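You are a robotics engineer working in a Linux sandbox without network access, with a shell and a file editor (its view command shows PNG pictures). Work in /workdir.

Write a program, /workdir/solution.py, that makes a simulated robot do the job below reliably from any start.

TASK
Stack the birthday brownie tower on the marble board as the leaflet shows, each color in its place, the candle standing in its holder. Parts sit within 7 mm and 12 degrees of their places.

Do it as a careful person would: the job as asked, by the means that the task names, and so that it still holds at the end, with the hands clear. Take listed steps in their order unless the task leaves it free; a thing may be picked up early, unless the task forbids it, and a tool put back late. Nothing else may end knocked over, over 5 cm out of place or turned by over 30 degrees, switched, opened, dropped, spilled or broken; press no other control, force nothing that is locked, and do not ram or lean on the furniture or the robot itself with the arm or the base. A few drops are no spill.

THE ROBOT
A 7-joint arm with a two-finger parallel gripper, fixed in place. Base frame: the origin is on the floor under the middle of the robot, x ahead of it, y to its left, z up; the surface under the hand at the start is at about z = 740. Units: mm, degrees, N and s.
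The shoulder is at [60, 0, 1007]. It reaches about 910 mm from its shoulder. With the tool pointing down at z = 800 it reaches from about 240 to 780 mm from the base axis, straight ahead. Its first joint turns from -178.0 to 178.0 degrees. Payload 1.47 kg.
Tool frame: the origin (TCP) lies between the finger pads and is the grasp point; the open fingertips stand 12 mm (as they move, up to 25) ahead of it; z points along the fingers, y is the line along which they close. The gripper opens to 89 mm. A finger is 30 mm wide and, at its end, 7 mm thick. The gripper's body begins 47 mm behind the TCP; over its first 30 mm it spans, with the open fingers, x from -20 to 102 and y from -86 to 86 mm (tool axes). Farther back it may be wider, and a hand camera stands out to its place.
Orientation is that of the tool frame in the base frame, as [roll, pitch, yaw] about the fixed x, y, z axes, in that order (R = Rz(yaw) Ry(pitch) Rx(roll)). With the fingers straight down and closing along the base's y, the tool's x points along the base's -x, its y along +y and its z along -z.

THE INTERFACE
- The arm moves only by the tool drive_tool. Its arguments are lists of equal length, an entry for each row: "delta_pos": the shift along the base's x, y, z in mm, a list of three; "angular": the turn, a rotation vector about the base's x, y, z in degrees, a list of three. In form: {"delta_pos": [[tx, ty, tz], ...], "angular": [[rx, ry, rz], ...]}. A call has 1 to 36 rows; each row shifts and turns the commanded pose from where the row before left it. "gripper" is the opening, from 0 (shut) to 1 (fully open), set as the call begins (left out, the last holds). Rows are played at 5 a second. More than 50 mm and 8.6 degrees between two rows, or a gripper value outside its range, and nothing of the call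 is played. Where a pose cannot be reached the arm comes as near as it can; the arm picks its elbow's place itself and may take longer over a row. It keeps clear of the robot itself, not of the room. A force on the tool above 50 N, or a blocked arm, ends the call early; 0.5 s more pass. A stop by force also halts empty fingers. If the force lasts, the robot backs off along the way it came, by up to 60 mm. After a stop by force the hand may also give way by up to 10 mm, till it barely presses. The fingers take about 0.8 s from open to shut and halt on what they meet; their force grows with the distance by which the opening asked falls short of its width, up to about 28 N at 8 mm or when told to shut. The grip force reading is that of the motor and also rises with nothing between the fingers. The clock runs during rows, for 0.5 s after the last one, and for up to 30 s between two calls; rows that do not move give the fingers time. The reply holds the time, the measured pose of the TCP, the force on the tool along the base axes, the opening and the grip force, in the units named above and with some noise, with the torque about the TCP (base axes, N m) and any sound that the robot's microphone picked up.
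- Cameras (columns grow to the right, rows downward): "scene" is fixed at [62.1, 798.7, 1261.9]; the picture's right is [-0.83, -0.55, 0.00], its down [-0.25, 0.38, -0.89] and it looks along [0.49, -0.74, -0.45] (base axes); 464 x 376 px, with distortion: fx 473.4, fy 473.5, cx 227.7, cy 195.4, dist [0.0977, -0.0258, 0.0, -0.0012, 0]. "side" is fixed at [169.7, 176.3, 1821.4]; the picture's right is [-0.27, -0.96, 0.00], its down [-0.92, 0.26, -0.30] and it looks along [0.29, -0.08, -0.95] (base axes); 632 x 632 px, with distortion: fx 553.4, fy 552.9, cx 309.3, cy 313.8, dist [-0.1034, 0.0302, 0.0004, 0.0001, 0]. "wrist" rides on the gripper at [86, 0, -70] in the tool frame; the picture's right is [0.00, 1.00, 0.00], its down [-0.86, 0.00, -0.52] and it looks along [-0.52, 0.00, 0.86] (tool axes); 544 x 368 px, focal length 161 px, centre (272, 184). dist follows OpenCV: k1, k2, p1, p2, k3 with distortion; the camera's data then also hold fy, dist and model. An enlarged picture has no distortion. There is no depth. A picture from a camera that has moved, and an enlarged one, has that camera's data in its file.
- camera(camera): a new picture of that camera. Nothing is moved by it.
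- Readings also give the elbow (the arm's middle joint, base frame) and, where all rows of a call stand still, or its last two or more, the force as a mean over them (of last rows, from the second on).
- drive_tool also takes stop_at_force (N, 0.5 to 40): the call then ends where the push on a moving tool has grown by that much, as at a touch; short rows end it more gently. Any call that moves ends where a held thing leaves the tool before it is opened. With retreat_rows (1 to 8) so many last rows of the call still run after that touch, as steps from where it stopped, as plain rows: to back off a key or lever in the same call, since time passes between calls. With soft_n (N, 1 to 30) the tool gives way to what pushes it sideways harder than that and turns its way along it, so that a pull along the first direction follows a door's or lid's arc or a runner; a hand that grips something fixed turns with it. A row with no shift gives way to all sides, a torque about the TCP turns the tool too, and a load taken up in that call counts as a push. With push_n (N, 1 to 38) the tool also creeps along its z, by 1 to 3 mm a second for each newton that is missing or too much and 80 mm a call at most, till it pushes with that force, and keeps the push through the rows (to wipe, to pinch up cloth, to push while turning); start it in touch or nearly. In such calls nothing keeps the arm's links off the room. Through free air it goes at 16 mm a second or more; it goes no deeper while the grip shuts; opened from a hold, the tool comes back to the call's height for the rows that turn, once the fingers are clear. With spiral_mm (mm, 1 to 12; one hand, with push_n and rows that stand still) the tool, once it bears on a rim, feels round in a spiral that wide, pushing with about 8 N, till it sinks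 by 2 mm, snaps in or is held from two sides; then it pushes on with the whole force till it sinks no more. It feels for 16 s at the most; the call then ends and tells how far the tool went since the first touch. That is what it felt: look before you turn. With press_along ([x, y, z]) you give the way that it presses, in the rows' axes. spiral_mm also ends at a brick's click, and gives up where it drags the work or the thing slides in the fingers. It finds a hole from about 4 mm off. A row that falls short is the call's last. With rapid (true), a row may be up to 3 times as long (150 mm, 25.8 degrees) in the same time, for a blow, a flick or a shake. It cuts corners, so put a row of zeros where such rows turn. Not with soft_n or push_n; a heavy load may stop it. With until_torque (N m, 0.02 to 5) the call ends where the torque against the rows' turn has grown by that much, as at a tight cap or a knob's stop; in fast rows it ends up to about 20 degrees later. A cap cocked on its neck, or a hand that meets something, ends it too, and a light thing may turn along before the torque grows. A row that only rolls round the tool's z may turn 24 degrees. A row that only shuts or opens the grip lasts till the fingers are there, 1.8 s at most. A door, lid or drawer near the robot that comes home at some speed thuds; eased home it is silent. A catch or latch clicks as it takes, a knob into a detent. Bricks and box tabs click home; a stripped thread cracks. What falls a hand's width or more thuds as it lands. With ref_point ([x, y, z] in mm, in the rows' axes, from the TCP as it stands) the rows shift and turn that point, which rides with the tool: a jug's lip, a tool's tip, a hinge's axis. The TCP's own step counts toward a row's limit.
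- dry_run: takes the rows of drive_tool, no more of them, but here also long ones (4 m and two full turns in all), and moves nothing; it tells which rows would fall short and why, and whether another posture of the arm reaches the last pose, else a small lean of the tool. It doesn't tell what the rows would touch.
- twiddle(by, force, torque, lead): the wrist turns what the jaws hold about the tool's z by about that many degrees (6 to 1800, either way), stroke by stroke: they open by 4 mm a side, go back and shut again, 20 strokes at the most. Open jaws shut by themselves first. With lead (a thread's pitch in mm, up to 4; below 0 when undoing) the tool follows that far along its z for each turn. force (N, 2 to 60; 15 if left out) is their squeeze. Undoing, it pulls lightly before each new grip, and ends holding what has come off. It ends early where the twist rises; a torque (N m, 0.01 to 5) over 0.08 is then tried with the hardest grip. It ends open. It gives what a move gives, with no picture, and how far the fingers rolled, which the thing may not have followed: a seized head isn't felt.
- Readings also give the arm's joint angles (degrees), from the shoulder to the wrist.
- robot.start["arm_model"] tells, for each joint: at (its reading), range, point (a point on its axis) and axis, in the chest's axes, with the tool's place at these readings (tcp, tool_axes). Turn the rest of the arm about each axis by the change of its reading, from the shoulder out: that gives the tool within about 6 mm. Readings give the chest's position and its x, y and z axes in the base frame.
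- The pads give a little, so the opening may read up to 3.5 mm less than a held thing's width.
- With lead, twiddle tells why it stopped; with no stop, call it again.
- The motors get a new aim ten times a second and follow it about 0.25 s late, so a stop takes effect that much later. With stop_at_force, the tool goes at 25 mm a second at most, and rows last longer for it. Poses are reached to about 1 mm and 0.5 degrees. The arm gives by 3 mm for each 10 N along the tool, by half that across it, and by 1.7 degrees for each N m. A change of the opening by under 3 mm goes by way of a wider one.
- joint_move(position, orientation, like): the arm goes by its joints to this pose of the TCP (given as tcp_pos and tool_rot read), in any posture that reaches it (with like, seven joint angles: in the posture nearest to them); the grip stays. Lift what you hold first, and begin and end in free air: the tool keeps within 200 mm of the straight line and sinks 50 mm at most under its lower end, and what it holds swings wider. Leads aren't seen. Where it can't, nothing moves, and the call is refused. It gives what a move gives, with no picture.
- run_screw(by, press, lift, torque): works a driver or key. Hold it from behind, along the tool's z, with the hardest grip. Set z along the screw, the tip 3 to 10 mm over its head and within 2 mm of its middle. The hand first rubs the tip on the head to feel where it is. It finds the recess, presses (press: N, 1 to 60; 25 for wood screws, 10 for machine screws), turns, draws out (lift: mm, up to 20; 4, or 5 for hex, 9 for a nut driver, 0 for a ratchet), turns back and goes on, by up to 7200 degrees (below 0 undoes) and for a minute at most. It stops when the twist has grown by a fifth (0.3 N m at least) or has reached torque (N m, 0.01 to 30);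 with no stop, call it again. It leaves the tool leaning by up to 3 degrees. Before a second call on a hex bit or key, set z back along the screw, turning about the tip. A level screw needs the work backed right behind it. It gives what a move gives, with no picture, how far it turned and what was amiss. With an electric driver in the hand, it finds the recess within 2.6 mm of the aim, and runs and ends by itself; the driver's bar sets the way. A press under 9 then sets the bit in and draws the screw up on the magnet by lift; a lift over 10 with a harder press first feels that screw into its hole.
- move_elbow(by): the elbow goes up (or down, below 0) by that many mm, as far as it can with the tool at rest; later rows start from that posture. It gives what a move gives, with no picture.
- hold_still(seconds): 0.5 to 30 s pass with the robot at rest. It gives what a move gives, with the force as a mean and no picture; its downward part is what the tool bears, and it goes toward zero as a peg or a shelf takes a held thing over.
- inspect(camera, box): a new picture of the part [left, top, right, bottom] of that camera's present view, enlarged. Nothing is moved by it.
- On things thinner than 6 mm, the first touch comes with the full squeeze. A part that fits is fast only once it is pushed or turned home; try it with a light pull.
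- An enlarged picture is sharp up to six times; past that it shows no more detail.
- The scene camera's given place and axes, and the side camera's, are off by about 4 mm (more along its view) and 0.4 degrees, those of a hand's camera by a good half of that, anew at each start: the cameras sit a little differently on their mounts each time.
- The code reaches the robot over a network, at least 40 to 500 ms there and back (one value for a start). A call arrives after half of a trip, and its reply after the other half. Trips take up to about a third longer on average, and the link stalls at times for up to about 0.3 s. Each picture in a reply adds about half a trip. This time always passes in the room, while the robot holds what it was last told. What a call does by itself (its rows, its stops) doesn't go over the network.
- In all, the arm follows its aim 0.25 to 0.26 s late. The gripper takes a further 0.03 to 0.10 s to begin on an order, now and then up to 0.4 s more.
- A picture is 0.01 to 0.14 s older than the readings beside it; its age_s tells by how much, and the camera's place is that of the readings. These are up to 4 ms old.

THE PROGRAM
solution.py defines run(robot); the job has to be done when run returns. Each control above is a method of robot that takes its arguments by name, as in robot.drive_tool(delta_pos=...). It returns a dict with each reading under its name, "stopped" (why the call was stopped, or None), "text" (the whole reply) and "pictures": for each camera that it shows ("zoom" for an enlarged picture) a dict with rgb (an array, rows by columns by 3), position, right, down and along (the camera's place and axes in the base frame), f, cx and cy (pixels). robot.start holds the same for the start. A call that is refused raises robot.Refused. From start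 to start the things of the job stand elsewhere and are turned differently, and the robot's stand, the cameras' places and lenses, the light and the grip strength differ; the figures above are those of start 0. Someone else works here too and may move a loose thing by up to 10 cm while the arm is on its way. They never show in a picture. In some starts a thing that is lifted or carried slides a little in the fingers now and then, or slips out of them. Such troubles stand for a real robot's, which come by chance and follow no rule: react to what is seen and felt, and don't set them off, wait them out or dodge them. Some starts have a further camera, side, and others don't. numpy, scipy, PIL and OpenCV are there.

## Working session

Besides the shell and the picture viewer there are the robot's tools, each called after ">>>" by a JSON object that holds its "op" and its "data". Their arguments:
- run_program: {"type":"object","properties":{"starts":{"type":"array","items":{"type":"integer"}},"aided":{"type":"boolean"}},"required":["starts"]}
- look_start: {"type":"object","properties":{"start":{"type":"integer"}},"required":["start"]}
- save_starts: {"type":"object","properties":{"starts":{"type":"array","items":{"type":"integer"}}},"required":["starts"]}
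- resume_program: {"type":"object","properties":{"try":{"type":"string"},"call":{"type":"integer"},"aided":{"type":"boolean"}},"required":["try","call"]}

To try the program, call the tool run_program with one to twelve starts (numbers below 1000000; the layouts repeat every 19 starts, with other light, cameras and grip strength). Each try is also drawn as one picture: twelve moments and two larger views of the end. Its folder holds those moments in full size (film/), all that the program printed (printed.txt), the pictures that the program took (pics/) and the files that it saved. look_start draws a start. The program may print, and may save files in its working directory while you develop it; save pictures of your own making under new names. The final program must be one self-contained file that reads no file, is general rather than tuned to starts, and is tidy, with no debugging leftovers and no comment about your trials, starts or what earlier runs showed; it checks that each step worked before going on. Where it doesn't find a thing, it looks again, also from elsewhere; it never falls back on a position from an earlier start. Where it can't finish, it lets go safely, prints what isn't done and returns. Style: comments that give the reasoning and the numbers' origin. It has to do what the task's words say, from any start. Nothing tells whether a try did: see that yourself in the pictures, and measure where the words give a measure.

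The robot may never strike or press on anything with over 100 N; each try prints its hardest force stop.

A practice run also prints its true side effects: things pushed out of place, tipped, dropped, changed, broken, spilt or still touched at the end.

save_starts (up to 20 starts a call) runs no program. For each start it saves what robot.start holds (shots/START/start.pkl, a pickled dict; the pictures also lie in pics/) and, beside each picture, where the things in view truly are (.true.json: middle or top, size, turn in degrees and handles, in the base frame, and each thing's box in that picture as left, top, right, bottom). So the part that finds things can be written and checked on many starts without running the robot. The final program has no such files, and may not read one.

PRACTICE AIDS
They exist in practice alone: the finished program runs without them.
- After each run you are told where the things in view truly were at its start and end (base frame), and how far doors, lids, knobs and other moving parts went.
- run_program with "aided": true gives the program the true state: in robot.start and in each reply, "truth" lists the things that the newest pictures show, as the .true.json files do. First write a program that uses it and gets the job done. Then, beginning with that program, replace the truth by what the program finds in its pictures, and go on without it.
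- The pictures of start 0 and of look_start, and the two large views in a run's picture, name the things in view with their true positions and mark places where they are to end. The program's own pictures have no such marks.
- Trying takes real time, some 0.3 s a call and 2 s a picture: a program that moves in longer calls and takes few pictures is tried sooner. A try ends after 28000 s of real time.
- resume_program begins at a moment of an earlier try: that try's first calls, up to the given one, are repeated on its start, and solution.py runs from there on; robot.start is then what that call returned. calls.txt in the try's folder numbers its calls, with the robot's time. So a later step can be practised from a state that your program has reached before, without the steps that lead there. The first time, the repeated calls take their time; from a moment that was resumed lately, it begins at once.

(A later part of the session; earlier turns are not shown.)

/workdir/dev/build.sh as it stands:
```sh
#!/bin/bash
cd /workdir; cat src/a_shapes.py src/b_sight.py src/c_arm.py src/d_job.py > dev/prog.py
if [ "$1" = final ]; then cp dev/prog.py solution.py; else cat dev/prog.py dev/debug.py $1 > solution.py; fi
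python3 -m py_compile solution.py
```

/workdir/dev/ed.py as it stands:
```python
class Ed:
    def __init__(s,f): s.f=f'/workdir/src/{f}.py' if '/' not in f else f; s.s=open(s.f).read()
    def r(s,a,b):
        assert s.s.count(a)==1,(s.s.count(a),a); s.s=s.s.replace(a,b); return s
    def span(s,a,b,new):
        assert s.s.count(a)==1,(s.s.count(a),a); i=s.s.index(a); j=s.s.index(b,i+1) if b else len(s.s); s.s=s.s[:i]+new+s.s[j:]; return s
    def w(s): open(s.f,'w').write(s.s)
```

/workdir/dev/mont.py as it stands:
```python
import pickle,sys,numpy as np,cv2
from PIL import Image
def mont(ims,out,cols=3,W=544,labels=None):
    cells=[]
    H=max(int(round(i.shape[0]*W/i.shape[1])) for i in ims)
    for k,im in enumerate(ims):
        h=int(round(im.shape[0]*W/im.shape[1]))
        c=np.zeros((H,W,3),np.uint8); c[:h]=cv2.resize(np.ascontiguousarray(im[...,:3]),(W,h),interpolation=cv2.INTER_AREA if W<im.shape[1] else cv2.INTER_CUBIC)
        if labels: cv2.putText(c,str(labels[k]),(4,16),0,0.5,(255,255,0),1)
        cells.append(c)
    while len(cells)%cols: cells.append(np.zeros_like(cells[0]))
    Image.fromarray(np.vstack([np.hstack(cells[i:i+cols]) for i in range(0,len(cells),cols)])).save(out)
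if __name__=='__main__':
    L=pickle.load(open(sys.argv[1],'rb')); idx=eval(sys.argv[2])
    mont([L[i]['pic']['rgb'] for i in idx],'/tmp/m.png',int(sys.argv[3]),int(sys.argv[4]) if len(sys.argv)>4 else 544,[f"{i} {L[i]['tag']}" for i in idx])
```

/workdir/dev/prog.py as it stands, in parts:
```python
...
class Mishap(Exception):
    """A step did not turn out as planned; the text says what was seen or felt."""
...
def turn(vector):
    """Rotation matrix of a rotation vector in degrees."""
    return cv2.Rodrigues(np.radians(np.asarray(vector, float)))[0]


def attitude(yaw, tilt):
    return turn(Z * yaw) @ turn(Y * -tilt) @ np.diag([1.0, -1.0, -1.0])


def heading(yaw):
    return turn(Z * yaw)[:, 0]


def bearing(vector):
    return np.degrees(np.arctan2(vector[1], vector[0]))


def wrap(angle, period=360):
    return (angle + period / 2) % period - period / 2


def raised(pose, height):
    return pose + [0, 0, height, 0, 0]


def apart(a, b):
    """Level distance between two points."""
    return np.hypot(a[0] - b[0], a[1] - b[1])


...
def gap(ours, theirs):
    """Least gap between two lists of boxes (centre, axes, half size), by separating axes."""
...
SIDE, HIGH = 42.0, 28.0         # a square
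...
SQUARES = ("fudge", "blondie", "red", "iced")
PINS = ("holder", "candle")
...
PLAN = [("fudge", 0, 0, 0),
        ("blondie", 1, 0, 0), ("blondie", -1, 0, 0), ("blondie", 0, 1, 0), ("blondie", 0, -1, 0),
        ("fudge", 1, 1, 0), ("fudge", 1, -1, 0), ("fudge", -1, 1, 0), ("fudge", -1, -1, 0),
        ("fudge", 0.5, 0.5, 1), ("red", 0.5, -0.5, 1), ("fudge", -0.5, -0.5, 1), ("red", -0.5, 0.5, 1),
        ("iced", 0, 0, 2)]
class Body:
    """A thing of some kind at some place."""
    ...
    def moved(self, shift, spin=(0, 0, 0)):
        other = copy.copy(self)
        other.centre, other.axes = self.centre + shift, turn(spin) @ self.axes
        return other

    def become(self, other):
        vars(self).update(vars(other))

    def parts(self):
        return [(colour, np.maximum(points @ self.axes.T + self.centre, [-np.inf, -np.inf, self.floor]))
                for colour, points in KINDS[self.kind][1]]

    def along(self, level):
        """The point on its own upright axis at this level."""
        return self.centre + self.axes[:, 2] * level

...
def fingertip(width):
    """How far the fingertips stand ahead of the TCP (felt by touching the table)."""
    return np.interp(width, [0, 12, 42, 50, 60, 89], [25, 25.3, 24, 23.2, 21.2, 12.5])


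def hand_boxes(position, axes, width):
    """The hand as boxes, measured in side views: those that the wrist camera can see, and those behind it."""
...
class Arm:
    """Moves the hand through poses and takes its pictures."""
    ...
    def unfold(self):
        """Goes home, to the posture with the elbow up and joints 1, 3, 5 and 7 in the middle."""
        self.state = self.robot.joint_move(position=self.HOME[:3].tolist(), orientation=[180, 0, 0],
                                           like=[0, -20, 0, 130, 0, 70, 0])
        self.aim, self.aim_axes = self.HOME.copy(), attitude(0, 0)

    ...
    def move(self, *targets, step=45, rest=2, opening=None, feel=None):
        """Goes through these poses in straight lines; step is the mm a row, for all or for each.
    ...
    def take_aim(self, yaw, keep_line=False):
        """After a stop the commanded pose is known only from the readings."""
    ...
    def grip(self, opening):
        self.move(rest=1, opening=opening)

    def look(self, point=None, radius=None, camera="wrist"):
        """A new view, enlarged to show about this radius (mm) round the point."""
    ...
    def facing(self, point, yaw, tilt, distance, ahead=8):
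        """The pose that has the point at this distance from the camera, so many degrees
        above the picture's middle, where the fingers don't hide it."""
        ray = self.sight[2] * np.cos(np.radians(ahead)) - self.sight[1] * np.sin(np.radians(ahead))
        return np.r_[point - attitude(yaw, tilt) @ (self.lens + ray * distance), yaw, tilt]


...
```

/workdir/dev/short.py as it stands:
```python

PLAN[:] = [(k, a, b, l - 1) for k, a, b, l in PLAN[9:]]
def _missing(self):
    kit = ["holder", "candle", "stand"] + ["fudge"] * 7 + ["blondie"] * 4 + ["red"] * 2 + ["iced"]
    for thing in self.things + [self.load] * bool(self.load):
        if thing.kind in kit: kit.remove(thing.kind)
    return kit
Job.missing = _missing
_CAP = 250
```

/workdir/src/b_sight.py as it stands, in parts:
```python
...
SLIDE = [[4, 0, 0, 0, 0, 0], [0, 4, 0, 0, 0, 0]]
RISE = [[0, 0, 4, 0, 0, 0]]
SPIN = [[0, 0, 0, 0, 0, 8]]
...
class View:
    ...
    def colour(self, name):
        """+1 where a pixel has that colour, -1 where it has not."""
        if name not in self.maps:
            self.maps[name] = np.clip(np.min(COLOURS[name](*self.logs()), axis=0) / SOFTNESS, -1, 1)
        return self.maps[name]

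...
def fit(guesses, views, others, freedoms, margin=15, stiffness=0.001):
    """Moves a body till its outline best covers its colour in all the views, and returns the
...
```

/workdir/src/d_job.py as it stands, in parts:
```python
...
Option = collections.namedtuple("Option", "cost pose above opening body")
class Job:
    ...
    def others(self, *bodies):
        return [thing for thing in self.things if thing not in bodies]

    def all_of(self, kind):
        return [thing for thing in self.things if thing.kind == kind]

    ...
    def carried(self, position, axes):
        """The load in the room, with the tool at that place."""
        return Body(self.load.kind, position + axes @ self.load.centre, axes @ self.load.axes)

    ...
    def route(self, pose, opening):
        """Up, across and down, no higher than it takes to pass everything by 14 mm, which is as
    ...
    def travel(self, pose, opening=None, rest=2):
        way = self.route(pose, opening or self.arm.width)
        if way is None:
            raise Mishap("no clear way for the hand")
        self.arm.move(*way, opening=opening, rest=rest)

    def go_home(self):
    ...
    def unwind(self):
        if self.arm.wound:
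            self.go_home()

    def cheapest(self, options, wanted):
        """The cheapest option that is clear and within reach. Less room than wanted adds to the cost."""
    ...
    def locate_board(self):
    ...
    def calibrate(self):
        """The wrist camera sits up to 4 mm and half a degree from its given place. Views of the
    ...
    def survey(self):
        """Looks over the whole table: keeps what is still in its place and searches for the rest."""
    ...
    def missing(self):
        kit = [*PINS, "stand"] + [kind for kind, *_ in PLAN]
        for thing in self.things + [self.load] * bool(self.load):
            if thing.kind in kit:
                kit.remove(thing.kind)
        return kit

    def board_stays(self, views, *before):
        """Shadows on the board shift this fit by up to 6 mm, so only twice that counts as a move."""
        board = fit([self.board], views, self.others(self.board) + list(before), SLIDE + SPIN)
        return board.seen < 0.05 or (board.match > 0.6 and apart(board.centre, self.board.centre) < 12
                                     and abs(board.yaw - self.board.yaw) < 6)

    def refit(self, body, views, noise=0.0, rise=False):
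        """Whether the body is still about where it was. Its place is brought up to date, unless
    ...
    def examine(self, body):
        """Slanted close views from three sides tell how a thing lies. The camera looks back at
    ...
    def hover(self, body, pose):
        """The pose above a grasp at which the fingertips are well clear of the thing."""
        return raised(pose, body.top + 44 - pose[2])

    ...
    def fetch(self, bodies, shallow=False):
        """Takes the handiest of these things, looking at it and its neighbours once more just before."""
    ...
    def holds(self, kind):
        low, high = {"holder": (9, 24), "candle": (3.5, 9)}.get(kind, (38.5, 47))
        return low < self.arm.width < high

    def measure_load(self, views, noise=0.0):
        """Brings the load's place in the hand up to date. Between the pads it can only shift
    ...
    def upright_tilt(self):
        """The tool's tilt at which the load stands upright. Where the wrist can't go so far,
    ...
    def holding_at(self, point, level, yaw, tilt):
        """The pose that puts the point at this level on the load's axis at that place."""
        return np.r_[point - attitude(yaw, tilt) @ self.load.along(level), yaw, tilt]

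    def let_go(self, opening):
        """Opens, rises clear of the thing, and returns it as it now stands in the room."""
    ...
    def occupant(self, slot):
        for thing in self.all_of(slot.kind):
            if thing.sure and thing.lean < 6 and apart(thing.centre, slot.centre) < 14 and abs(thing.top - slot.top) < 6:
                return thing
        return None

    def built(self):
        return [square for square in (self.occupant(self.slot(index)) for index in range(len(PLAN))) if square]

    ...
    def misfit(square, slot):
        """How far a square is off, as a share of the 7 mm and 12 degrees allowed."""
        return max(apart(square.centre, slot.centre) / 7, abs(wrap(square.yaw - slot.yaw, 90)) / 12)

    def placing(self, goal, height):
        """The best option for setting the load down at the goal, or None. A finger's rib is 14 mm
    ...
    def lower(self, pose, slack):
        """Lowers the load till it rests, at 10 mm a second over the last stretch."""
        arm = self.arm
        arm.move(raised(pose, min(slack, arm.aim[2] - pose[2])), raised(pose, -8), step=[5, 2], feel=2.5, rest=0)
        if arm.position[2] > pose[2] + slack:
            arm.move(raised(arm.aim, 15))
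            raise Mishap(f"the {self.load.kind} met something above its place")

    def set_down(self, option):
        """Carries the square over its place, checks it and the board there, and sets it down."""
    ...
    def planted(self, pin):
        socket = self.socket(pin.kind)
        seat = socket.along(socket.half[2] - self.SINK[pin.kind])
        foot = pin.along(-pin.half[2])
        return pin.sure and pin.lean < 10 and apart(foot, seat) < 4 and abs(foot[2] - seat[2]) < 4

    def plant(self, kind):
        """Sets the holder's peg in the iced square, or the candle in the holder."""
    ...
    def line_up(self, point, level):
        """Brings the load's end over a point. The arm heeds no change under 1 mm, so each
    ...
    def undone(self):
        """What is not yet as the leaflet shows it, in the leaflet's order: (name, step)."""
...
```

```bash
cd /workdir; cp -r src dev/src_good1; cat > /tmp/e.py <<'E'
import sys; sys.path.insert(0,'/workdir/dev')
from ed import Ed
e=Ed('d_job')
e.r('''    # ------------------------------------------------------------ getting about
''','''    def on_board(self, body):
        return all(abs((body.centre - self.board.centre) @ self.board.axes)[:2] < self.board.half[:2] + 10)

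    def uppermost(self, body):
        """The body, or else what has to be taken off it first."""
        for other in self.others(body):
            if (other.kind in SQUARES + PINS and other.centre[2] > body.centre[2] + 10
                    and gap([other.box], [body.moved(Z * 6).box]) < -3):
                return self.uppermost(other)
        return body

    # ------------------------------------------------------------ getting about
''')
e.span('''    def carried(self, position, axes):''','''    def route(''','''    def carried(self, pose=None):
        """The load in the room, with the hand at that pose or where it is now."""
        position, axes = (self.arm.position, self.arm.axes) if pose is None else (pose[:3], attitude(*pose[3:]))
        return Body(self.load.kind, position + axes @ self.load.centre, axes @ self.load.axes)

    def clearance(self, pose, opening, aim_at=None):
        """Room round the hand and its load. With a body to take or set down, that doesn't count."""
        ours = sum(hand_boxes(pose[:3], attitude(*pose[3:]), opening), [])
        if self.load and aim_at is None:
            ours.append(self.carried(pose).box)
        # The table counts as 4 mm lower, since the fingertips may go right down to it.
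        table = (np.array([700, 0, self.table - 104]), np.eye(3), np.array([500, 900, 100]))
        return gap(ours, [table] + [thing.box for thing in self.others(aim_at)])

''')
e.r("self.clearance(point, opening, with_load=True) > room","self.clearance(point, opening) > room")
e.span('''    def travel(self, pose, opening=None, rest=2):''','''    def go_home''','''    def travel(self, pose, opening=Arm.OPEN, rest=2):
        """Goes to a pose. Empty fingers take this opening on the way."""
        way = self.route(pose, self.arm.width if self.load else opening)
        if way is None:
            raise Mishap("no clear way for the hand")
        self.arm.move(*way, opening=None if self.load else opening, rest=rest)

''')
e.r("self.travel(self.arm.HOME, None if self.load else self.arm.OPEN)","self.travel(self.arm.HOME)")
e.r("self.clearance(option.pose, option.opening, ignore=option.body)","self.clearance(option.pose, option.opening, option.body)")
e.span('''    def overview(''','''    def locate_board''','''    def look(self, point, radius):
        """A view of the room from the wrist; what the load hides counts as unseen."""
        view = self.arm.look(point, radius)
        if self.load:
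            view.hand += [points for _, points in self.carried().parts()]
        return view

    def overview(self, x, y, yaw=0, radius=265):
        """A picture from 350 mm above this place; at a tilt of 31 the camera looks straight down."""
        below = np.array([x, y, self.table])
        self.unwind()
        self.travel(self.arm.facing(below, yaw, 31, 350, ahead=0))
        return self.look(below + heading(yaw) * 110, radius)

''')
e.r('''            leans = {"holder": (55, 110), "candle": (90,)}[kind]''','''            leans = {"holder": (55, 110, 180), "candle": (90,)}[kind]''')
e.r("# A lying holder rests on its flange and one end.","# A fallen holder rests on its flange and one end, or stands on its head.")
e.r('''            if body.match > 0.8:
                body.sure = True
''','''            if body.match > 0.8:
                body.sure = not self.on_board(body)
''')
e.r('''            if not self.missing():
                break

''','''            if not self.missing():
                break
        for thing in self.others():
            if thing.kind in SQUARES + PINS and self.on_board(thing) and not thing.sure:
                self.examine(thing)

''')
e.r("SLIDE + SPIN * (body.kind not in PINS) + RISE * rise","SLIDE + SPIN + RISE * rise")
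e.r('''                self.travel(pose, self.arm.OPEN)
                views.append(self.arm.look(body.centre, 60))''','''                self.travel(pose)
                views.append(self.look(body.centre, 60))''')
e.r('''        if found.match < 0.6:
            raise Mishap(f"the {body.kind} is not where it seemed to be")
''','''        if found.lean < 6:
            # So small a lean is within the fit's error: the thing stands upright.
            found.axes = turn(Z * found.yaw)
            found = fit([found], views, self.things, SLIDE + RISE + SPIN)
        if found.match < 0.6:
            raise Mishap(f"the {body.kind} is not where it seemed to be")
''')
e.span('''    def grip_pose(''','''    def hover(''','''    @staticmethod
    def grip_pose(point, depth, yaw, tilt, width, slant=0.0):
        """The pose with the pads round this point and their leading corner a depth beyond it,
        straight down or at a slant. Tilted pads lead with one corner, so the point is taken
        nearer that corner."""
        side = 1 if tilt + slant >= 0 else -1
        lead = -Z * depth - heading(yaw) * side * 15 * (1 - abs(tilt + slant) / 45)
        corner = point + turn(heading(yaw + 90) * slant) @ lead
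        return np.r_[corner - attitude(yaw, tilt) @ [-15 * side, 0, fingertip(width)], yaw, tilt]

    def stances(self, body):
        """Yields (cost, yaw, tilt, slant) for the ways to take a body so that a turn about the line
        of closing, by its slant, will stand it upright. Pins are best taken at a tilt of 25: the
        wrist camera then looks past the fingers straight down, and the arm reaches 100 mm further."""
        pin, up = body.kind in PINS, body.axes[:, 2]
        if pin and abs(up[2]) > 0.95:
            yaws = range(-90, 91, 15)
        elif pin:
            yaws = [bearing(up), bearing(-up)]
        else:
            levelest = min(abs(body.axes[2, :2]))
            yaws = [bearing(np.cross(axis, Z) * sign) for axis in body.axes.T[:2] for sign in (1, -1)
                    if abs(axis[2]) < levelest + 0.15]
        best, tilts = (25, (25, 33, 41, 10, 0, -10, -20, -30)) if pin else (0, (0, 15, 30, -15, -30))
        # The tilt that would make it upright. The candle has to get there in one go.
        least, most = {"candle": (-35, 95), "holder": (-105, 160)}.get(body.kind, (-65, 68))
        for yaw in yaws:
            slant = np.degrees(np.arctan2(up @ heading(yaw), up[2]))
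            if body.kind == "iced" and abs(slant) > 135:
                slants = [wrap(slant - 90)]     # upside down: onto its side first
            else:
                slants = [slant] if pin or body.kind == "iced" else [slant, wrap(slant + 180)]
            for slant, tilt in itertools.product(slants, tilts):
                if least <= tilt + slant <= most:
                    yield (abs(tilt - best) + 2 * abs(tilt + slant - best) + abs(yaw - bearing(body.centre)) / 8
                           + abs(yaw - self.arm.aim[3]) / 15 + 30 * (abs(yaw) > 135)), yaw, tilt, slant

    def grasps(self, body, shallow):
        """Yields the options for taking a body."""
        for cost, yaw, tilt, slant in self.stances(body):
            if body.kind in SQUARES:
                # In a crowd the fingers open less, reach less deep, or take the square off its middle.
                grips = [(0, self.DEEP, 58), (8, self.DEEP, 52)] * (not shallow) + [(60, self.SHALLOW, 52), (70, self.SHALLOW, 48)]
                ways = [(extra + 3 * abs(aside), self.grip_pose(body.centre + Z * HIGH / 2 + heading(yaw) * aside,
                                                               depth + abs(tilt) / 4, yaw, tilt, SIDE), opening)
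                        for extra, depth, opening in grips for aside in (0, 8, -8, 15, -15)]
            else:
                # The holder is taken by its tube, just clear of the flange; the candle so high that the
                # fingers will stay clear of the holder. For a lying one the fingers go down to the floor.
                level, depth, width = (9.5, 6, 13) if body.kind == "holder" else (6, 8, 7)
                if body.lean > 75:
                    level, width = (1, 21) if body.kind == "holder" else (12, 7)
                    depth, slant = body.along(level)[2] - min(points[:, 2].min() for _, points in body.parts()), 0
                pose = self.grip_pose(body.along(level), depth, yaw, tilt, width, slant)
                ways = [(0, pose, 34), (15, pose, width + 9)]
            for extra, pose, opening in ways:
                yield Option(cost + extra + apart(body.centre, self.board.centre) / 30, pose, self.hover(body, pose), opening, body)

''')
e.r('''        arm = self.arm
        for body in [body for body in bodies if not body.sure]:
''','''        arm = self.arm
        bodies = list(dict.fromkeys(self.uppermost(body) for body in bodies))
        for body in [body for body in bodies if not body.sure]:
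''')
e.r('''        if body.kind in SQUARES and body.lean < 5 and apart(body.centre, self.board.centre) > 180:
            self.vacant.append(body)
''','''        if body.kind in PINS:
            arm.move(raised(arm.aim, 24), step=6, rest=0)   # straight up, out of its hole
        elif body.lean < 5 and body.bottom < self.table + 8 and apart(body.centre, self.board.centre) > 180:
            self.vacant.append(body)
''')
e.r("def measure_load(self, views, noise=0.0):","def measure_load(self, view, noise=0.0):")
e.r('''        expected = self.carried(arm.position, arm.axes)
        found = fit([expected], views, self.things, freedoms, margin=25, stiffness=0.001 if len(views) > 1 else 0.004)''','''        expected = self.carried()
        found = fit([expected], [view], self.things, freedoms, margin=25, stiffness=0.004)''')
e.r("if -40 < wrap(tilt + angle) < 70)","if -68 < wrap(tilt + angle) < 72)")
e.r('''        body = self.carried(arm.position, arm.axes)
        arm.grip(opening)''','''        body = self.carried()
        arm.grip(opening)''')
e.span('''    def placing(''','''    def lower(''','''    def placing(self, goal, height, tilt):
        """The best option for setting the load down at the goal, or None. A finger's rib is 14 mm
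        thick and the gaps are 15 mm, so with a neighbour on both of its axes the square is set
        down 3 mm away from one of them, which leaves the fingers room to open."""
        if gap([goal.moved(Z * 4).box], [thing.box for thing in self.things]) < 0.5:
            return None
        options = []
        for quarter, aside in itertools.product(range(-2, 3), (0, 3, -3, 4.5, -4.5)):
            yaw = wrap(goal.yaw, 90) + 90 * quarter
            place = goal.moved(heading(yaw + 90) * aside)
            pose = self.holding_at(place.centre, 0, yaw, tilt)
            cost = 20 * abs(aside) + abs(yaw - self.arm.aim[3]) / 10 + abs(yaw) * (0.05 + abs(tilt) / 50)
            if abs(yaw) < 150:
                options.append(Option(cost, pose, raised(pose, height), SIDE + 5, place))
        return self.cheapest(options, 12)

''')
e.span('''    def set_down(''','''    # ------------------------------------------------------------ holder and candle''','''    def set_down(self, option):
        """Carries the load over its place, checks it and the board there, and sets it down."""
        arm, centre, (yaw, tilt) = self.arm, option.body.centre, option.pose[3:]
        height = option.above[2] - option.pose[2]
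        self.travel(option.above)
        if height > HIGH:
            view = arm.look(self.carried().centre, 110)
            load = self.measure_load(view, noise=4)
            if self.on_board(load) and not self.board_stays([view], load):
                raise Mishap("the board is no longer where it was")
            arm.move(raised(self.holding_at(centre, 0, yaw, tilt), height - 5), rest=1)
        self.lower(self.holding_at(centre, 0, yaw, tilt), 11)
        body = self.let_go(option.opening)
        if body.kind in SQUARES and body.lean < 15:
            body.become(Body(body.kind, [*body.centre[:2], centre[2]], turn(Z * yaw)))
            body.sure = self.refit(body, [arm.look(body.centre, 55)])
        if not body.sure:
            self.examine(body)

    def park(self):
        """Sets the load down on a place that a square has left free. So near the table the hand
        can tilt from -30 to 40; a square that then still leans on its edge settles flat."""
        here, tilt = self.arm.position, np.clip(self.upright_tilt(), -30, 40)
        hanging = self.carried(np.r_[0, 0, 0, 0, tilt])
        height = hanging.centre[2] - min(points[:, 2].min() for _, points in hanging.parts())
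        for spot in sorted(self.vacant, key=lambda spot: apart(spot.centre, here) + np.linalg.norm(spot.centre[:2])):
            if gap([spot.box], [thing.box for thing in self.things]) > 12:
                option = self.placing(spot.moved(Z * (height - HIGH / 2)), 35, tilt)
                if option:
                    return self.set_down(option)
        raise Mishap("no free place to set the load down")

    def fill(self, index):
        """Brings a square to this place of the plan, or trues up the one that is there."""
        slot = self.slot(index)
        square = self.occupant(slot)
        height = HIGH + 12
        if square and not self.load:
            self.trued[index] += 1
            self.fetch([square], shallow=True)
            height = 4
        elif not self.load:
            loose = [thing for thing in self.others(*self.built()) if thing.kind in SQUARES]
            # A square that has come to lie on the board has to go first, whatever its colour.
            choices = list(filter(self.on_board, loose)) or [thing for thing in loose if thing.kind == slot.kind]
            if not choices:
                raise Mishap(f"no {slot.kind} square is to be seen")
            self.fetch(choices)
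        # A square that needs the hand to lean far is set down elsewhere first, to be taken anew.
        tilt = self.upright_tilt()
        ready = self.load.kind == slot.kind and abs(tilt) < 20 and self.carried(np.r_[0, 0, 0, 0, tilt]).lean < 5
        option = ready and self.placing(slot, height, tilt)
        if option:
            self.set_down(option)
        else:
            self.park()

    def check_tower(self):
        """Looks straight down on the tower, since setting one thing down may nudge another."""
        self.unwind()
        self.travel(self.arm.facing(self.board.along(9 + HIGH), 0, 22, 250))
        view = self.look(self.board.along(9 + HIGH), 110)
        for square in self.built():
            if not self.refit(square, [view], noise=2):
                square.sure = False
                raise Mishap(f"a {square.kind} square of the tower is out of place")

''')
e.span('''    def plant(self, kind):''','''    def line_up(''','''    def plant(self, kind):
        """Sets the holder's peg in the iced square, or the candle in the holder."""
        arm, socket = self.arm, self.socket(kind)
        if not self.load:
            if not self.all_of(kind):
                raise Mishap(f"the {kind} is not to be seen")
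            self.fetch(self.all_of(kind))
        option = self.load.kind == kind and self.planting(socket)
        if not option:
            return self.park()
        yaw, foot = option.pose[3], -self.load.half[2]
        # After two misses, the aim is varied by about the play between pin and hole.
        for nudge in [(0, 0), (0, 0), (0.7, 0), (-0.7, 0), (0, 0.7), (0, -0.7), (0.8, 0.8), (-0.8, -0.8)]:
            # From 25 mm short of it, the fingers don't hide the hole, which a miss may have shifted.
            self.travel(self.holding_at(socket.mouth + Z * 14 - heading(yaw) * 25, foot, yaw, self.upright_tilt()))
            self.find_hole(socket)
            self.measure_pin(socket)
            mouth = socket.mouth + [*nudge, 0]
            arm.move(self.holding_at(mouth + Z * 9, foot, yaw, self.upright_tilt()), step=10)
            self.measure_pin(socket)
            self.line_up(mouth + Z * 3, foot)
            # 6 N let the pin's bevel guide it in, and are still gentle on the cake.
            arm.move(raised(arm.aim, -self.SINK[kind] - 8), step=1, feel=6, rest=0)
            sunk = mouth[2] - self.carried().along(foot)[2]
            if sunk > self.SINK[kind] / 2:
                return self.examine(self.let_go(arm.width + 10))
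            arm.move(raised(arm.aim, sunk + 14), step=5, rest=0)
        raise Mishap(f"the {kind} does not go into the {socket.kind}")

    def planting(self, socket):
        """The best option for putting the load into the socket, or None. With the line of closing
        towards the scene camera, that camera sees just the shifts and turns that the pads leave free."""
        sideways = bearing(socket.centre - self.arm.robot.start["pictures"]["scene"]["position"]) + 90
        tilt, options = self.upright_tilt(), []
        for half_turn, off in itertools.product((0, 180), (0, 20, -20)):
            yaw = wrap(sideways + half_turn + off)
            pose = self.holding_at(socket.mouth - Z * self.SINK[self.load.kind], -self.load.half[2], yaw, tilt)
            options.append(Option(abs(off) + abs(yaw) / 2, pose, raised(pose, 30), self.arm.width + 10, socket))
        return self.cheapest(options, 3) if -35 < tilt < (95 if self.load.kind == "candle" else 65) else None

    def find_hole(self, socket):
        """Brings the socket's place up to date: by its outline, then more finely by its dark hole."""
        view = self.look(socket.mouth, 32)
        if not self.refit(socket, [view]):
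            socket.sure = False
            raise Mishap(f"the {socket.kind} is no longer where it was")
        hole = fit([Body("hole", socket.mouth)], [view], [], SLIDE, margin=6)
        if hole.match > 0.75:
            socket.centre = socket.centre + hole.centre - socket.mouth

    def measure_pin(self, socket):
        """The wrist camera looks along a held pin, so the scene camera measures it better. That
        camera's place is known only to a few mm, so its view is first shifted till it shows the
        socket where the wrist camera found it."""
        side = self.arm.look((self.carried().centre + socket.centre) / 2, 65, "scene")
        shifts = [np.r_[axis * 4, 0, 0, 0] for axis in side.axes[:2]]
        guesses = [socket.moved(side.axes[:2].T @ shift) for shift in ((0, 0), (10, 10), (10, -10), (-10, 10), (-10, -10))]
        for guesses in (guesses, [socket]):     # roughly, then finely
            found = fit(guesses, [side], self.others(socket), shifts, margin=30)
            side.position = side.position - (found.centre - socket.centre)
        if found.match < 0.6 or self.measure_load(side).match < 0.5:
            if self.measure_load(self.arm.look(self.carried().centre, 35)).match < 0.5:
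                raise Mishap(f"the {self.load.kind} can't be made out in the hand")

''')
e.r("error = point - self.carried(arm.position, arm.axes).along(level)","error = point - self.carried().along(level)")
e.r("seat = socket.along(socket.half[2] - self.SINK[pin.kind])","seat = socket.mouth - Z * self.SINK[pin.kind]")
e.span('''    def undone(self):''',None,'''    def undone(self):
        """What is not yet as the leaflet shows it, in the leaflet's order: (name, stage, step)."""
        steps = []
        for index, (kind, forward, left, layer) in enumerate(PLAN):
            square = self.board and self.occupant(self.slot(index))
            # While a square is free to be trued up, 0.7 of what is allowed leaves 2 mm for the measurement's error.
            free = square and self.uppermost(square) is square and self.trued[index] < 3
            if not square or self.misfit(square, self.slot(index)) > (0.7 if free else 1.0):
                steps.append((f"{kind} square at ({forward}, {left}) of layer {layer + 1}", layer, partial(self.fill, index)))
        for stage, kind in enumerate(PINS, 3):
            if steps or not any(self.planted(pin) for pin in self.all_of(kind)):
                steps.append((kind, stage, partial(self.plant, kind)))
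        return steps

    def withdraw(self):
        """After a mishap: finds out whether the load is still held, and rises clear."""
        arm = self.arm
        arm.take_aim(arm.aim[3])
        if self.load and not self.holds(self.load.kind):
            self.load = None
        with suppress(Mishap):      # a stretched arm may not get all the way up
            arm.move(raised(arm.aim, 40), step=20)
        self.go_home()

    def work(self):
        """Does the first step that isn't done, again and again. The tower is looked over between
        its stages, and the whole table after each mishap."""
        calibrated = surveyed = False
        checked = mishaps = 0
        for _ in range(70):     # it takes 22 rounds when all goes well
            try:
                if not surveyed:
                    if mishaps:
                        self.withdraw()
                    else:
                        self.arm.unfold()
                    if not calibrated:
                        self.locate_board()
                        self.calibrate()
                        calibrated = True
                    self.survey()
                    surveyed = True
                _, stage, step = (self.undone() + [("", 5, None)])[0]
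                if stage != checked and self.built():
                    self.check_tower()
                    checked = stage
                elif step:
                    step()
                else:
                    return
            except (Mishap, self.arm.robot.Refused) as mishap:
                print("Looking again:", mishap)
                mishaps += 1
                if mishaps > 12:
                    return
                surveyed, checked = False, None

    def retire(self):
        """Sets down what the hand may still hold, and takes the hand out of the way."""
        for _ in range(3):
            with suppress(Mishap, self.arm.robot.Refused):
                self.withdraw()
                if not self.load:
                    return
                self.park()


def run(robot):
    job = Job(robot)
    job.work()
    job.retire()
    left = [name for name, *_ in job.undone()]
    print("Not done: " + "; ".join(left) if left else "The tower stands, with holder and candle.")
''')
e.w()
a=Ed('a_shapes')
a.r('''import itertools

''','''import itertools
from contextlib import suppress
from functools import partial

''')
a.r('''    @property
    def box(self):''','''    @property
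    def mouth(self):
        """The middle of its upper face."""
        return self.along(self.half[2])

    @property
    def box(self):''')
a.w()
E
python3 /tmp/e.py && grep -n "carried(" src/d_job.py | grep -v "carried()" ; dev/build.sh dev/short.py; cat dev/replay.py
```

```text
45:    def carried(self, pose=None):
54:            ours.append(self.carried(pose).box)
526:        hanging = self.carried(np.r_[0, 0, 0, 0, tilt])
553:        ready = self.load.kind == slot.kind and abs(tilt) < 20 and self.carried(np.r_[0, 0, 0, 0, tilt]).lean < 5
"""python3 dev/replay.py RUN : replays the recorded replies against the present sources (trace in /tmp/trace.txt)"""
import sys,pickle,os
def load(extra=''):
    ns={}; src=''.join(open(f'/workdir/src/{f}.py').read() for f in('a_shapes','b_sight','c_arm','d_job'))+open('/workdir/dev/debug.py').read()+extra
    open('/tmp/replay_src.py','w').write(src); exec(compile(src,'/tmp/replay_src.py','exec'),ns); return ns
def record(run):
    import glob,numpy as np; from PIL import Image
    start,rec=pickle.load(open(f'/workdir/runs/{run}/rec.pkl','rb'))
    F=iter(sorted(f for f in glob.glob(f'/workdir/runs/{run}/pics/*.png') if not os.path.basename(f).startswith('000_')))
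    for n,k,r in rec:
        for p in r['pictures'].values(): p['rgb']=np.array(Image.open(next(F)).convert('RGB'))
    return start,rec
class Replay:
    replay=True
    class Refused(Exception): pass
    def __init__(s,run): s.start,s.rec=record(run); s.i=0
    def __getattr__(s,name):
        def call(**kw):
            if name=='dry_run' and (s.i>=len(s.rec) or s.rec[s.i][0]!=name): return {}
            while name!='dry_run' and s.i<len(s.rec) and s.rec[s.i][0]=='dry_run': s.i+=1
            if s.i>=len(s.rec) or s.rec[s.i][0]!=name: raise SystemExit(f'diverged at {s.i}: {name}')
            s.i+=1; return s.rec[s.i-1][2]
        return call
if __name__=='__main__':
    os.chdir('/tmp'); load()['run'](Replay(sys.argv[1]))
```

```bash
cd /workdir; ls shots | tr '\n' ' '; python3 - <<'E'
import json,glob
import numpy as np
for s in range(19):
    f=sorted(glob.glob(f'/workdir/shots/{s}/pics/*.true.json'))
    T={}
    for g in f:
        d=json.load(open(g)); d=d if isinstance(d,list) else d.get('things',d)
        for t in d:
            T[(t['name'],tuple(np.round(t.get('centre',t.get('top',[0,0,0])))))]=t
    names=sorted({k[0] for k in T})
    o=[]
    for (n,c),t in T.items():
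        if n not in('fudge brownie','blondie','red velvet square'): o.append(f"{n[:7]}{tuple(int(x) for x in c[:2])}")
    print(s,' '.join(sorted(o)))
E
```

```text
0 1 10 11 12 13 14 15 16 17 18 2 3 4 5 6 7 8 9 0 candle (788, -157) iced sq(445, 220) marble (584, 2)
1 candle (802, -156) iced sq(503, 207) marble (587, -4)
2 candle (800, -154) iced sq(581, 180) marble (653, 7)
3 candle (834, -131) iced sq(560, 204) marble (618, 16)
4 candle (731, -206) iced sq(524, 193) marble (607, 6)
5 candle (794, -146) iced sq(558, 217) marble (573, 8)
6 candle (707, -209) iced sq(582, 225) marble (582, 0)
7 candle (769, -113) iced sq(539, 194) marble (607, -2)
8 candle (753, -164) iced sq(521, 243) marble (642, 9)
9 candle (700, -145) iced sq(609, 193) marble (598, 14)
10 candle (751, -178) iced sq(526, 180) marble (575, -4)
11 candle (770, -123) iced sq(429, 212) marble (582, 2)
12 candle (767, -167) iced sq(635, 202) marble (629, 18)
13 candle (715, -157) iced sq(587, 208) marble (629, 12)
14 candle (872, -45) iced sq(580, 222) marble (578, -6)
15 candle (703, -218) iced sq(646, 194) marble (618, 20)
16 candle (789, -101) iced sq(521, 216) marble (585, -5)
17 candle (863, -82) iced sq(608, 227) marble (596, 8)
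18 candle (778, -176) iced sq(551, 244) marble (570, 14)
```

View /workdir/start0/pics/000_side.png

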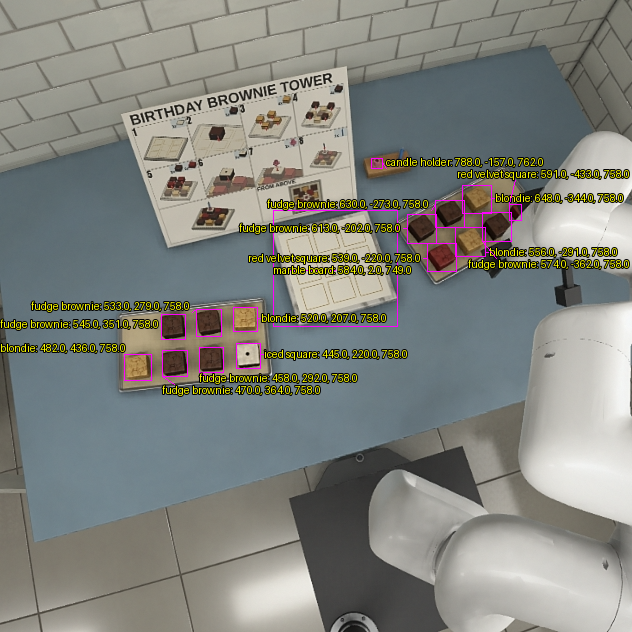

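>>> {"op": "run_program", "data": {"starts": [14,15,11], "aided": true}}

```text
start 14: the program ran to its end; ended at 325 s after 187 calls; force stops 0; side effects: none; picture: runs/017_start14/film.png
truly, at the start (base frame, mm): marble board middle [578.0, -6.0, 749.0], turned -93.0 degrees; fudge brownie middle [573.0, 294.0, 758.0], turned -85.0 degrees; blondie middle [601.0, -325.0, 758.0], turned -74.0 degrees; blondie middle [558.0, 439.0, 758.0], turned -82.0 degrees; blondie middle [508.0, -276.0, 758.0], turned -76.0 degrees; blondie middle [656.0, 229.0, 758.0], turned -88.0 degrees; fudge brownie middle [561.0, -185.0, 758.0], turned -71.0 degrees; fudge brownie middle [641.0, 375.0, 758.0], turned -82.0 degrees; fudge brownie middle [528.0, -346.0, 758.0], turned -74.0 degrees; fudge brownie middle [565.0, 367.0, 758.0], turned -81.0 degrees; red velvet square middle [548.0, -416.0, 758.0], turned -74.0 degrees; fudge brownie middle [649.0, 302.0, 758.0], turned -79.0 degrees; fudge brownie middle [581.0, -255.0, 758.0], turned -77.0 degrees; red velvet square middle [488.0, -206.0, 758.0], turned -73.0 degrees; iced square middle [580.0, 222.0, 758.0], turned -84.0 degrees; candle holder middle [872.0, -45.0, 762.0], turned -101.0 degrees
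truly, at the end (base frame, mm): marble board middle [578.0, -6.0, 749.0], turned -93.0 degrees; fudge brownie middle [573.0, 294.0, 758.0], turned -85.0 degrees; blondie middle [601.0, -325.0, 758.0], turned -74.0 degrees; blondie middle [558.0, 439.0, 758.0], turned -82.0 degrees; blondie middle [508.0, -276.0, 758.0], turned -76.0 degrees; blondie middle [656.0, 229.0, 758.0], turned -88.0 degrees; fudge brownie middle [608.0, 21.0, 772.0], turned -93.0 degrees; fudge brownie middle [641.0, 375.0, 758.0], turned -82.0 degrees; fudge brownie middle [528.0, -346.0, 758.0], turned -74.0 degrees; fudge brownie middle [565.0, 367.0, 758.0], turned -81.0 degrees; red velvet square middle [552.0, 28.0, 772.0], turned -93.0 degrees; fudge brownie middle [548.0, -32.0, 772.0], turned -93.0 degrees; fudge brownie middle [581.0, -255.0, 758.0], turned -77.0 degrees; red velvet square middle [605.0, -35.0, 772.0], turned -4.0 degrees; iced square middle [578.0, -5.0, 800.0], turned -93.0 degrees; candle holder middle [579.0, -5.0, 814.0], turned -170.0 degrees
The tower stands, with holder and candle.
calls 187 t 325 cpu 6

start 15: the program ran to its end; ended at 321 s after 200 calls; force stops 0; side effects: none; picture: runs/017_start15/film.png
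truly, at the start (base frame, mm): marble board middle [618.0, 20.0, 749.0], turned -89.0 degrees; fudge brownie middle [633.0, 266.0, 758.0], turned -81.0 degrees; blondie middle [557.0, -338.0, 758.0], turned -83.0 degrees; blondie middle [607.0, 409.0, 758.0], turned -78.0 degrees; blondie middle [473.0, -274.0, 758.0], turned -86.0 degrees; blondie middle [721.0, 208.0, 758.0], turned -83.0 degrees; fudge brownie middle [541.0, -193.0, 758.0], turned -81.0 degrees; fudge brownie middle [694.0, 351.0, 758.0], turned -78.0 degrees; fudge brownie middle [481.0, -346.0, 758.0], turned -83.0 degrees; fudge brownie middle [620.0, 338.0, 758.0], turned -76.0 degrees; red velvet square middle [490.0, -419.0, 758.0], turned -83.0 degrees; fudge brownie middle [708.0, 280.0, 758.0], turned -75.0 degrees; fudge brownie middle [549.0, -265.0, 758.0], turned -87.0 degrees; red velvet square middle [465.0, -201.0, 758.0], turned -83.0 degrees; iced square middle [646.0, 194.0, 758.0], turned -80.0 degrees; candle holder middle [703.0, -218.0, 762.0], turned -92.0 degrees
truly, at the end (base frame, mm): marble board middle [618.0, 20.0, 749.0], turned -89.0 degrees; fudge brownie middle [646.0, 49.0, 772.0], turned -88.0 degrees; blondie middle [557.0, -338.0, 758.0], turned -83.0 degrees; blondie middle [607.0, 409.0, 758.0], turned -78.0 degrees; blondie middle [473.0, -274.0, 758.0], turned -86.0 degrees; blondie middle [721.0, 208.0, 758.0], turned -83.0 degrees; fudge brownie middle [541.0, -193.0, 758.0], turned -81.0 degrees; fudge brownie middle [694.0, 351.0, 758.0], turned -78.0 degrees; fudge brownie middle [481.0, -346.0, 758.0], turned -83.0 degrees; fudge brownie middle [620.0, 338.0, 758.0], turned -76.0 degrees; red velvet square middle [587.0, 48.0, 772.0],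 turned -89.0 degrees; fudge brownie middle [592.0, -8.0, 772.0], turned -89.0 degrees; fudge brownie middle [549.0, -265.0, 758.0], turned -87.0 degrees; red velvet square middle [648.0, -6.0, 772.0], turned 1.0 degrees; iced square middle [619.0, 20.0, 800.0], turned -88.0 degrees; candle holder middle [620.0, 19.0, 814.0], turned -50.0 degrees
The tower stands, with holder and candle.
calls 200 t 321 cpu 7

start 11: the program ran to its end; ended at 281 s after 206 calls; force stops 0; side effects: none; picture: runs/017_start11/film.png
truly, at the start (base frame, mm): marble board middle [582.0, 2.0, 749.0], turned -83.0 degrees; fudge brownie middle [449.0, 282.0, 758.0], turned -108.0 degrees; blondie middle [547.0, -344.0, 758.0], turned -83.0 degrees; blondie middle [491.0, 422.0, 758.0], turned -105.0 degrees; blondie middle [463.0, -280.0, 758.0], turned -86.0 degrees; blondie middle [501.0, 191.0, 758.0], turned -110.0 degrees; fudge brownie middle [531.0, -199.0, 758.0], turned -81.0 degrees; fudge brownie middle [543.0, 330.0, 758.0], turned -105.0 degrees; fudge brownie middle [472.0, -353.0, 758.0], turned -83.0 degrees; fudge brownie middle [470.0, 352.0, 758.0], turned -103.0 degrees; red velvet square middle [480.0, -425.0, 758.0], turned -83.0 degrees; fudge brownie middle [522.0, 261.0, 758.0], turned -102.0 degrees; fudge brownie middle [539.0, -272.0, 758.0], turned -86.0 degrees; red velvet square middle [455.0, -208.0, 758.0], turned -83.0 degrees; iced square middle [429.0, 212.0, 758.0], turned -107.0 degrees; candle holder middle [770.0, -123.0, 762.0], turned -118.0 degrees
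truly, at the end (base frame, mm): marble board middle [582.0, 2.0, 749.0], turned -83.0 degrees; fudge brownie middle [449.0, 282.0, 758.0], turned -108.0 degrees; blondie middle [547.0, -344.0, 758.0], turned -83.0 degrees; blondie middle [491.0, 422.0, 758.0], turned -105.0 degrees; blondie middle [463.0, -280.0, 758.0], turned -86.0 degrees; blondie middle [501.0, 191.0, 758.0], turned -110.0 degrees; fudge brownie middle [608.0, 33.0, 772.0], turned -83.0 degrees; fudge brownie middle [543.0, 330.0, 758.0], turned -105.0 degrees; fudge brownie middle [472.0, -353.0, 758.0], turned -83.0 degrees; fudge brownie middle [470.0, 352.0, 758.0], turned -103.0 degrees; red velvet square middle [552.0, 29.0, 772.0], turned -83.0 degrees; fudge brownie middle [522.0, 261.0, 758.0], turned -102.0 degrees; fudge brownie middle [559.0, -32.0, 772.0], turned 6.0 degrees; red velvet square middle [614.0, -24.0, 772.0], turned -173.0 degrees; iced square middle [582.0, 0.0, 800.0], turned -173.0 degrees; candle holder middle [583.0, 0.0, 814.0], turned -64.0 degrees
The tower stands, with holder and candle.
calls 206 t 281 cpu 7
```

```bash
cd /workdir; for s in 14 15 11; do echo == $s; sed -n '/plant holder/,$p' runs/017_start$s/trace.txt | grep "fit find_hole\|fit measure_load\|line_up\|examine .* \[\|!!" | cut -c1-130; done; python3 - <<'E'
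import sys; sys.path.insert(0,'/workdir/dev')
from mont import mont
from PIL import Image; import numpy as np, glob
ims=[np.array(Image.open(f'/workdir/runs/017_start{s}/film.png').convert('RGB')) for s in (14,15,11)]
print(ims[0].shape)
mont([im[im.shape[0]//2:] for im in ims],'/tmp/m.png',1,1100)
E
```

```text
== 14
[111 t=192]    fit examine holder [871.9, -45.9, 761.8] yaw 1.3 lean 2.8 m 0.93 s 0.97 d [1.9, 1.1, -0.3] err [-0.1, -0.9, -0.2] 1
[111 t=192]    fit examine holder [871.8, -45.8, 761.4] yaw 6.0 lean 0.0 m 0.92 s 0.97 d [-0.1, 0.1, -0.4] err [-0.2, -0.8, -0.6] 
[122 t=212]    fit find_hole hole [578.4, -5.0, 814.1] yaw 0.0 lean 0.0 m 0.93 s 0.93 d [0.8, 0.3, 0.0] 
[123 t=212]    fit measure_load holder [559.7, 12.4, 845.7] yaw 141.4 lean 0.6 m 0.83 s 0.37 d [-0.8, 0.7, 2.1] err [-0.3, 0.4, 1.
[125 t=215]    fit measure_load holder [579.3, -5.2, 839.0] yaw 141.3 lean 0.4 m 0.84 s 0.34 d [0.6, -0.5, 0.1] err [0.3, -0.2, 2.
[125 t=215] line_up [578.42, -4.96, 817.12] -15.0
[138 t=240]    fit examine holder [578.2, -5.1, 813.6] yaw -0.8 lean 2.0 m 0.93 s 0.95 d [-0.1, -0.4, -0.5] err [0.2, -0.1, -0.4] 
[138 t=240]    fit examine holder [578.3, -5.0, 813.5] yaw -1.3 lean 0.0 m 0.92 s 0.97 d [0.2, 0.1, -0.1] err [0.3, -0.0, -0.5] -1
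[151 t=258]    fit examine candle [861.2, -99.1, 773.4] yaw 4.3 lean 0.2 m 0.89 s 0.86 d [0.2, -1.1, -2.7] 
[151 t=258]    fit examine candle [861.1, -99.2, 773.6] yaw 6.7 lean 0.0 m 0.91 s 0.95 d [-0.1, -0.0, 0.2] 
[162 t=275]    fit find_hole hole [578.5, -5.2, 828.5] yaw 0.0 lean 0.0 m 0.83 s 0.88 d [0.2, -0.2, 0.0] 
[163 t=275]    fit measure_load candle [558.3, 10.6, 872.9] yaw 141.6 lean 0.2 m 0.87 s 0.44 d [-0.2, 0.1, 1.1] 
[165 t=278]    fit measure_load candle [577.7, -4.5, 867.5] yaw 141.7 lean 1.0 m 0.90 s 0.40 d [-0.5, 0.4, 0.2] 
[165 t=278] line_up [578.51, -5.19, 831.46] -30.0
[181 t=312]    fit examine candle [578.8, -5.2, 846.0] yaw -3.0 lean 0.8 m 0.86 s 1.00 d [0.4, -0.5, 3.5] 
[181 t=312]    fit examine candle [578.8, -5.2, 845.9] yaw -3.6 lean 0.0 m 0.87 s 0.93 d [0.1, -0.0, -0.1] 
== 15
[125 t=203]    fit examine holder [702.2, -217.7, 761.4] yaw 2.8 lean 2.4 m 0.93 s 0.94 d [-2.8, 0.3, -0.5] err [-0.8, 0.3, -0.6] 
[125 t=203]    fit examine holder [702.4, -217.7, 761.4] yaw 0.1 lean 0.0 m 0.92 s 0.98 d [0.3, 0.0, -0.0] err [-0.6, 0.3, -0.6] 2
[136 t=219]    fit find_hole hole [618.6, 20.8, 813.9] yaw 0.0 lean 0.0 m 0.89 s 0.93 d [-0.3, -0.2, 0.0] 
[137 t=219]    fit measure_load holder [596.9, 10.6, 844.1] yaw -154.5 lean 0.7 m 0.85 s 0.35 d [0.5, 0.2, 2.2] err [-0.1, 0.6, 1.
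[139 t=222]    fit measure_load holder [616.8, 22.3, 837.0] yaw -154.6 lean 0.2 m 0.88 s 0.32 d [-0.4, -0.2, 0.2] err [-0.2, 0.3, 
[139 t=222] line_up [618.57, 20.8, 816.93] -15.0
[152 t=246]    fit examine holder [619.0, 19.3, 813.5] yaw 1.7 lean 1.6 m 0.93 s 0.96 d [-0.8, -0.1, -0.4] err [-0.0, 0.3, -0.5] -
[152 t=246]    fit examine holder [619.1, 19.3, 813.5] yaw 5.4 lean 0.0 m 0.93 s 0.98 d [0.2, 0.0, 0.0] err [0.1, 0.3, -0.5] -34.6
[165 t=263]    fit examine candle [700.9, -271.0, 772.9] yaw 4.8 lean 0.3 m 0.79 s 0.85 d [-4.1, 1.0, -3.1] 
[165 t=263]    fit examine candle [700.9, -270.9, 772.7] yaw 13.5 lean 0.3 m 0.77 s 0.84 d [-4.1, 1.1, -3.2] 
[165 t=263]    fit examine candle [701.0, -271.0, 772.9] yaw 19.0 lean 0.0 m 0.79 s 0.96 d [0.1, -0.0, 0.2] 
[176 t=279]    fit find_hole hole [619.7, 19.4, 828.5] yaw 0.0 lean 0.0 m 0.78 s 0.89 d [-0.0, 0.3, 0.0] 
[177 t=279]    fit measure_load candle [595.0, 11.8, 874.1] yaw -154.8 lean 0.8 m 0.91 s 0.46 d [0.1, 0.0, 1.9] 
[179 t=282]    fit measure_load candle [618.7, 22.0, 867.6] yaw -154.8 lean 0.8 m 0.92 s 0.44 d [0.4, 0.2, -0.3] 
[179 t=282] line_up [619.73, 19.45, 831.54] -30.0
[194 t=309]    fit examine candle [619.6, 18.7, 845.9] yaw 2.1 lean 0.9 m 0.84 s 1.00 d [-0.9, -0.3, 3.3] 
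[194 t=309]    fit examine candle [619.5, 18.8, 845.2] yaw 0.3 lean 1.1 m 0.80 s 0.98 d [-1.0, -0.2, 2.7] 
[194 t=309]    fit examine candle [619.7, 18.7, 845.7] yaw 2.5 lean 0.0 m 0.85 s 0.95 d [0.2, -0.1, 0.4] 
== 11
[125 t=170]    fit examine holder [770.5, -123.2, 761.5] yaw 4.1 lean 0.0 m 0.92 s 0.96 d [-0.5, -1.2, -0.6] err [0.5, -0.2, -0.5]
[125 t=170]    fit examine holder [770.6, -123.2, 761.7] yaw 2.4 lean 0.0 m 0.92 s 0.99 d [0.0, -0.0, 0.2] err [0.6, -0.2, -0.3] 3
[136 t=182]    fit find_hole hole [582.4, 0.5, 814.1] yaw 0.0 lean 0.0 m 0.88 s 0.93 d [-0.5, -0.1, 0.0] 
[137 t=182]    fit measure_load holder [569.0, -18.9, 845.5] yaw -129.0 lean 0.7 m 0.89 s 0.33 d [0.5, 0.6, 2.0] err [0.0, 0.1, 1.
[139 t=184]    fit measure_load holder [584.3, -0.0, 838.4] yaw -128.8 lean 0.2 m 0.88 s 0.31 d [-0.1, -0.1, 0.3] err [0.3, -0.0, 
[139 t=184] line_up [582.44, 0.47, 817.09] -15.0
[155 t=212]    fit examine holder [582.6, -0.3, 814.4] yaw 1.1 lean 1.8 m 0.93 s 0.98 d [-0.2, -0.1, 0.3] err [-0.4, -0.3, 0.4] -2
[155 t=212]    fit examine holder [582.8, -0.3, 814.3] yaw 0.9 lean 0.0 m 0.92 s 0.98 d [0.2, 0.0, -0.1] err [-0.2, -0.3, 0.3] -25
[168 t=225]    fit examine candle [744.3, -172.1, 772.9] yaw 6.9 lean 0.3 m 0.84 s 0.85 d [0.3, -2.1, -3.2] 
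[168 t=225]    fit examine candle [744.3, -172.1, 772.7] yaw 13.6 lean 0.3 m 0.80 s 0.84 d [0.3, -2.1, -3.4] 
[168 t=225]    fit examine candle [744.3, -172.1, 773.1] yaw 16.2 lean 0.0 m 0.86 s 0.95 d [0.0, 0.0, 0.5] 
[179 t=240]    fit find_hole hole [582.9, 0.1, 829.3] yaw 0.0 lean 0.0 m 0.79 s 0.90 d [-0.1, 0.1, 0.0] 
[180 t=240]    fit measure_load candle [567.0, -21.7, 875.2] yaw -128.8 lean 0.3 m 0.92 s 0.41 d [-0.2, -0.2, 1.7] 
[182 t=242]    fit measure_load candle [583.0, -0.9, 868.7] yaw -128.8 lean 1.1 m 0.91 s 0.40 d [-0.0, -0.0, 0.2] 
[182 t=242] line_up [582.86, 0.15, 832.33] -30.0
[200 t=271]    fit examine candle [582.6, -0.5, 846.1] yaw -2.2 lean 0.9 m 0.85 s 0.99 d [-0.1, -0.1, 2.8] 
[200 t=271]    fit examine candle [582.4, -0.2, 845.7] yaw 0.1 lean 1.2 m 0.81 s 0.98 d [-0.3, 0.2, 2.4] 
[200 t=271]    fit examine candle [582.7, -0.4, 846.2] yaw -0.4 lean 0.0 m 0.86 s 0.94 d [0.2, -0.2, 0.5] 
(1000, 1280, 3)
```

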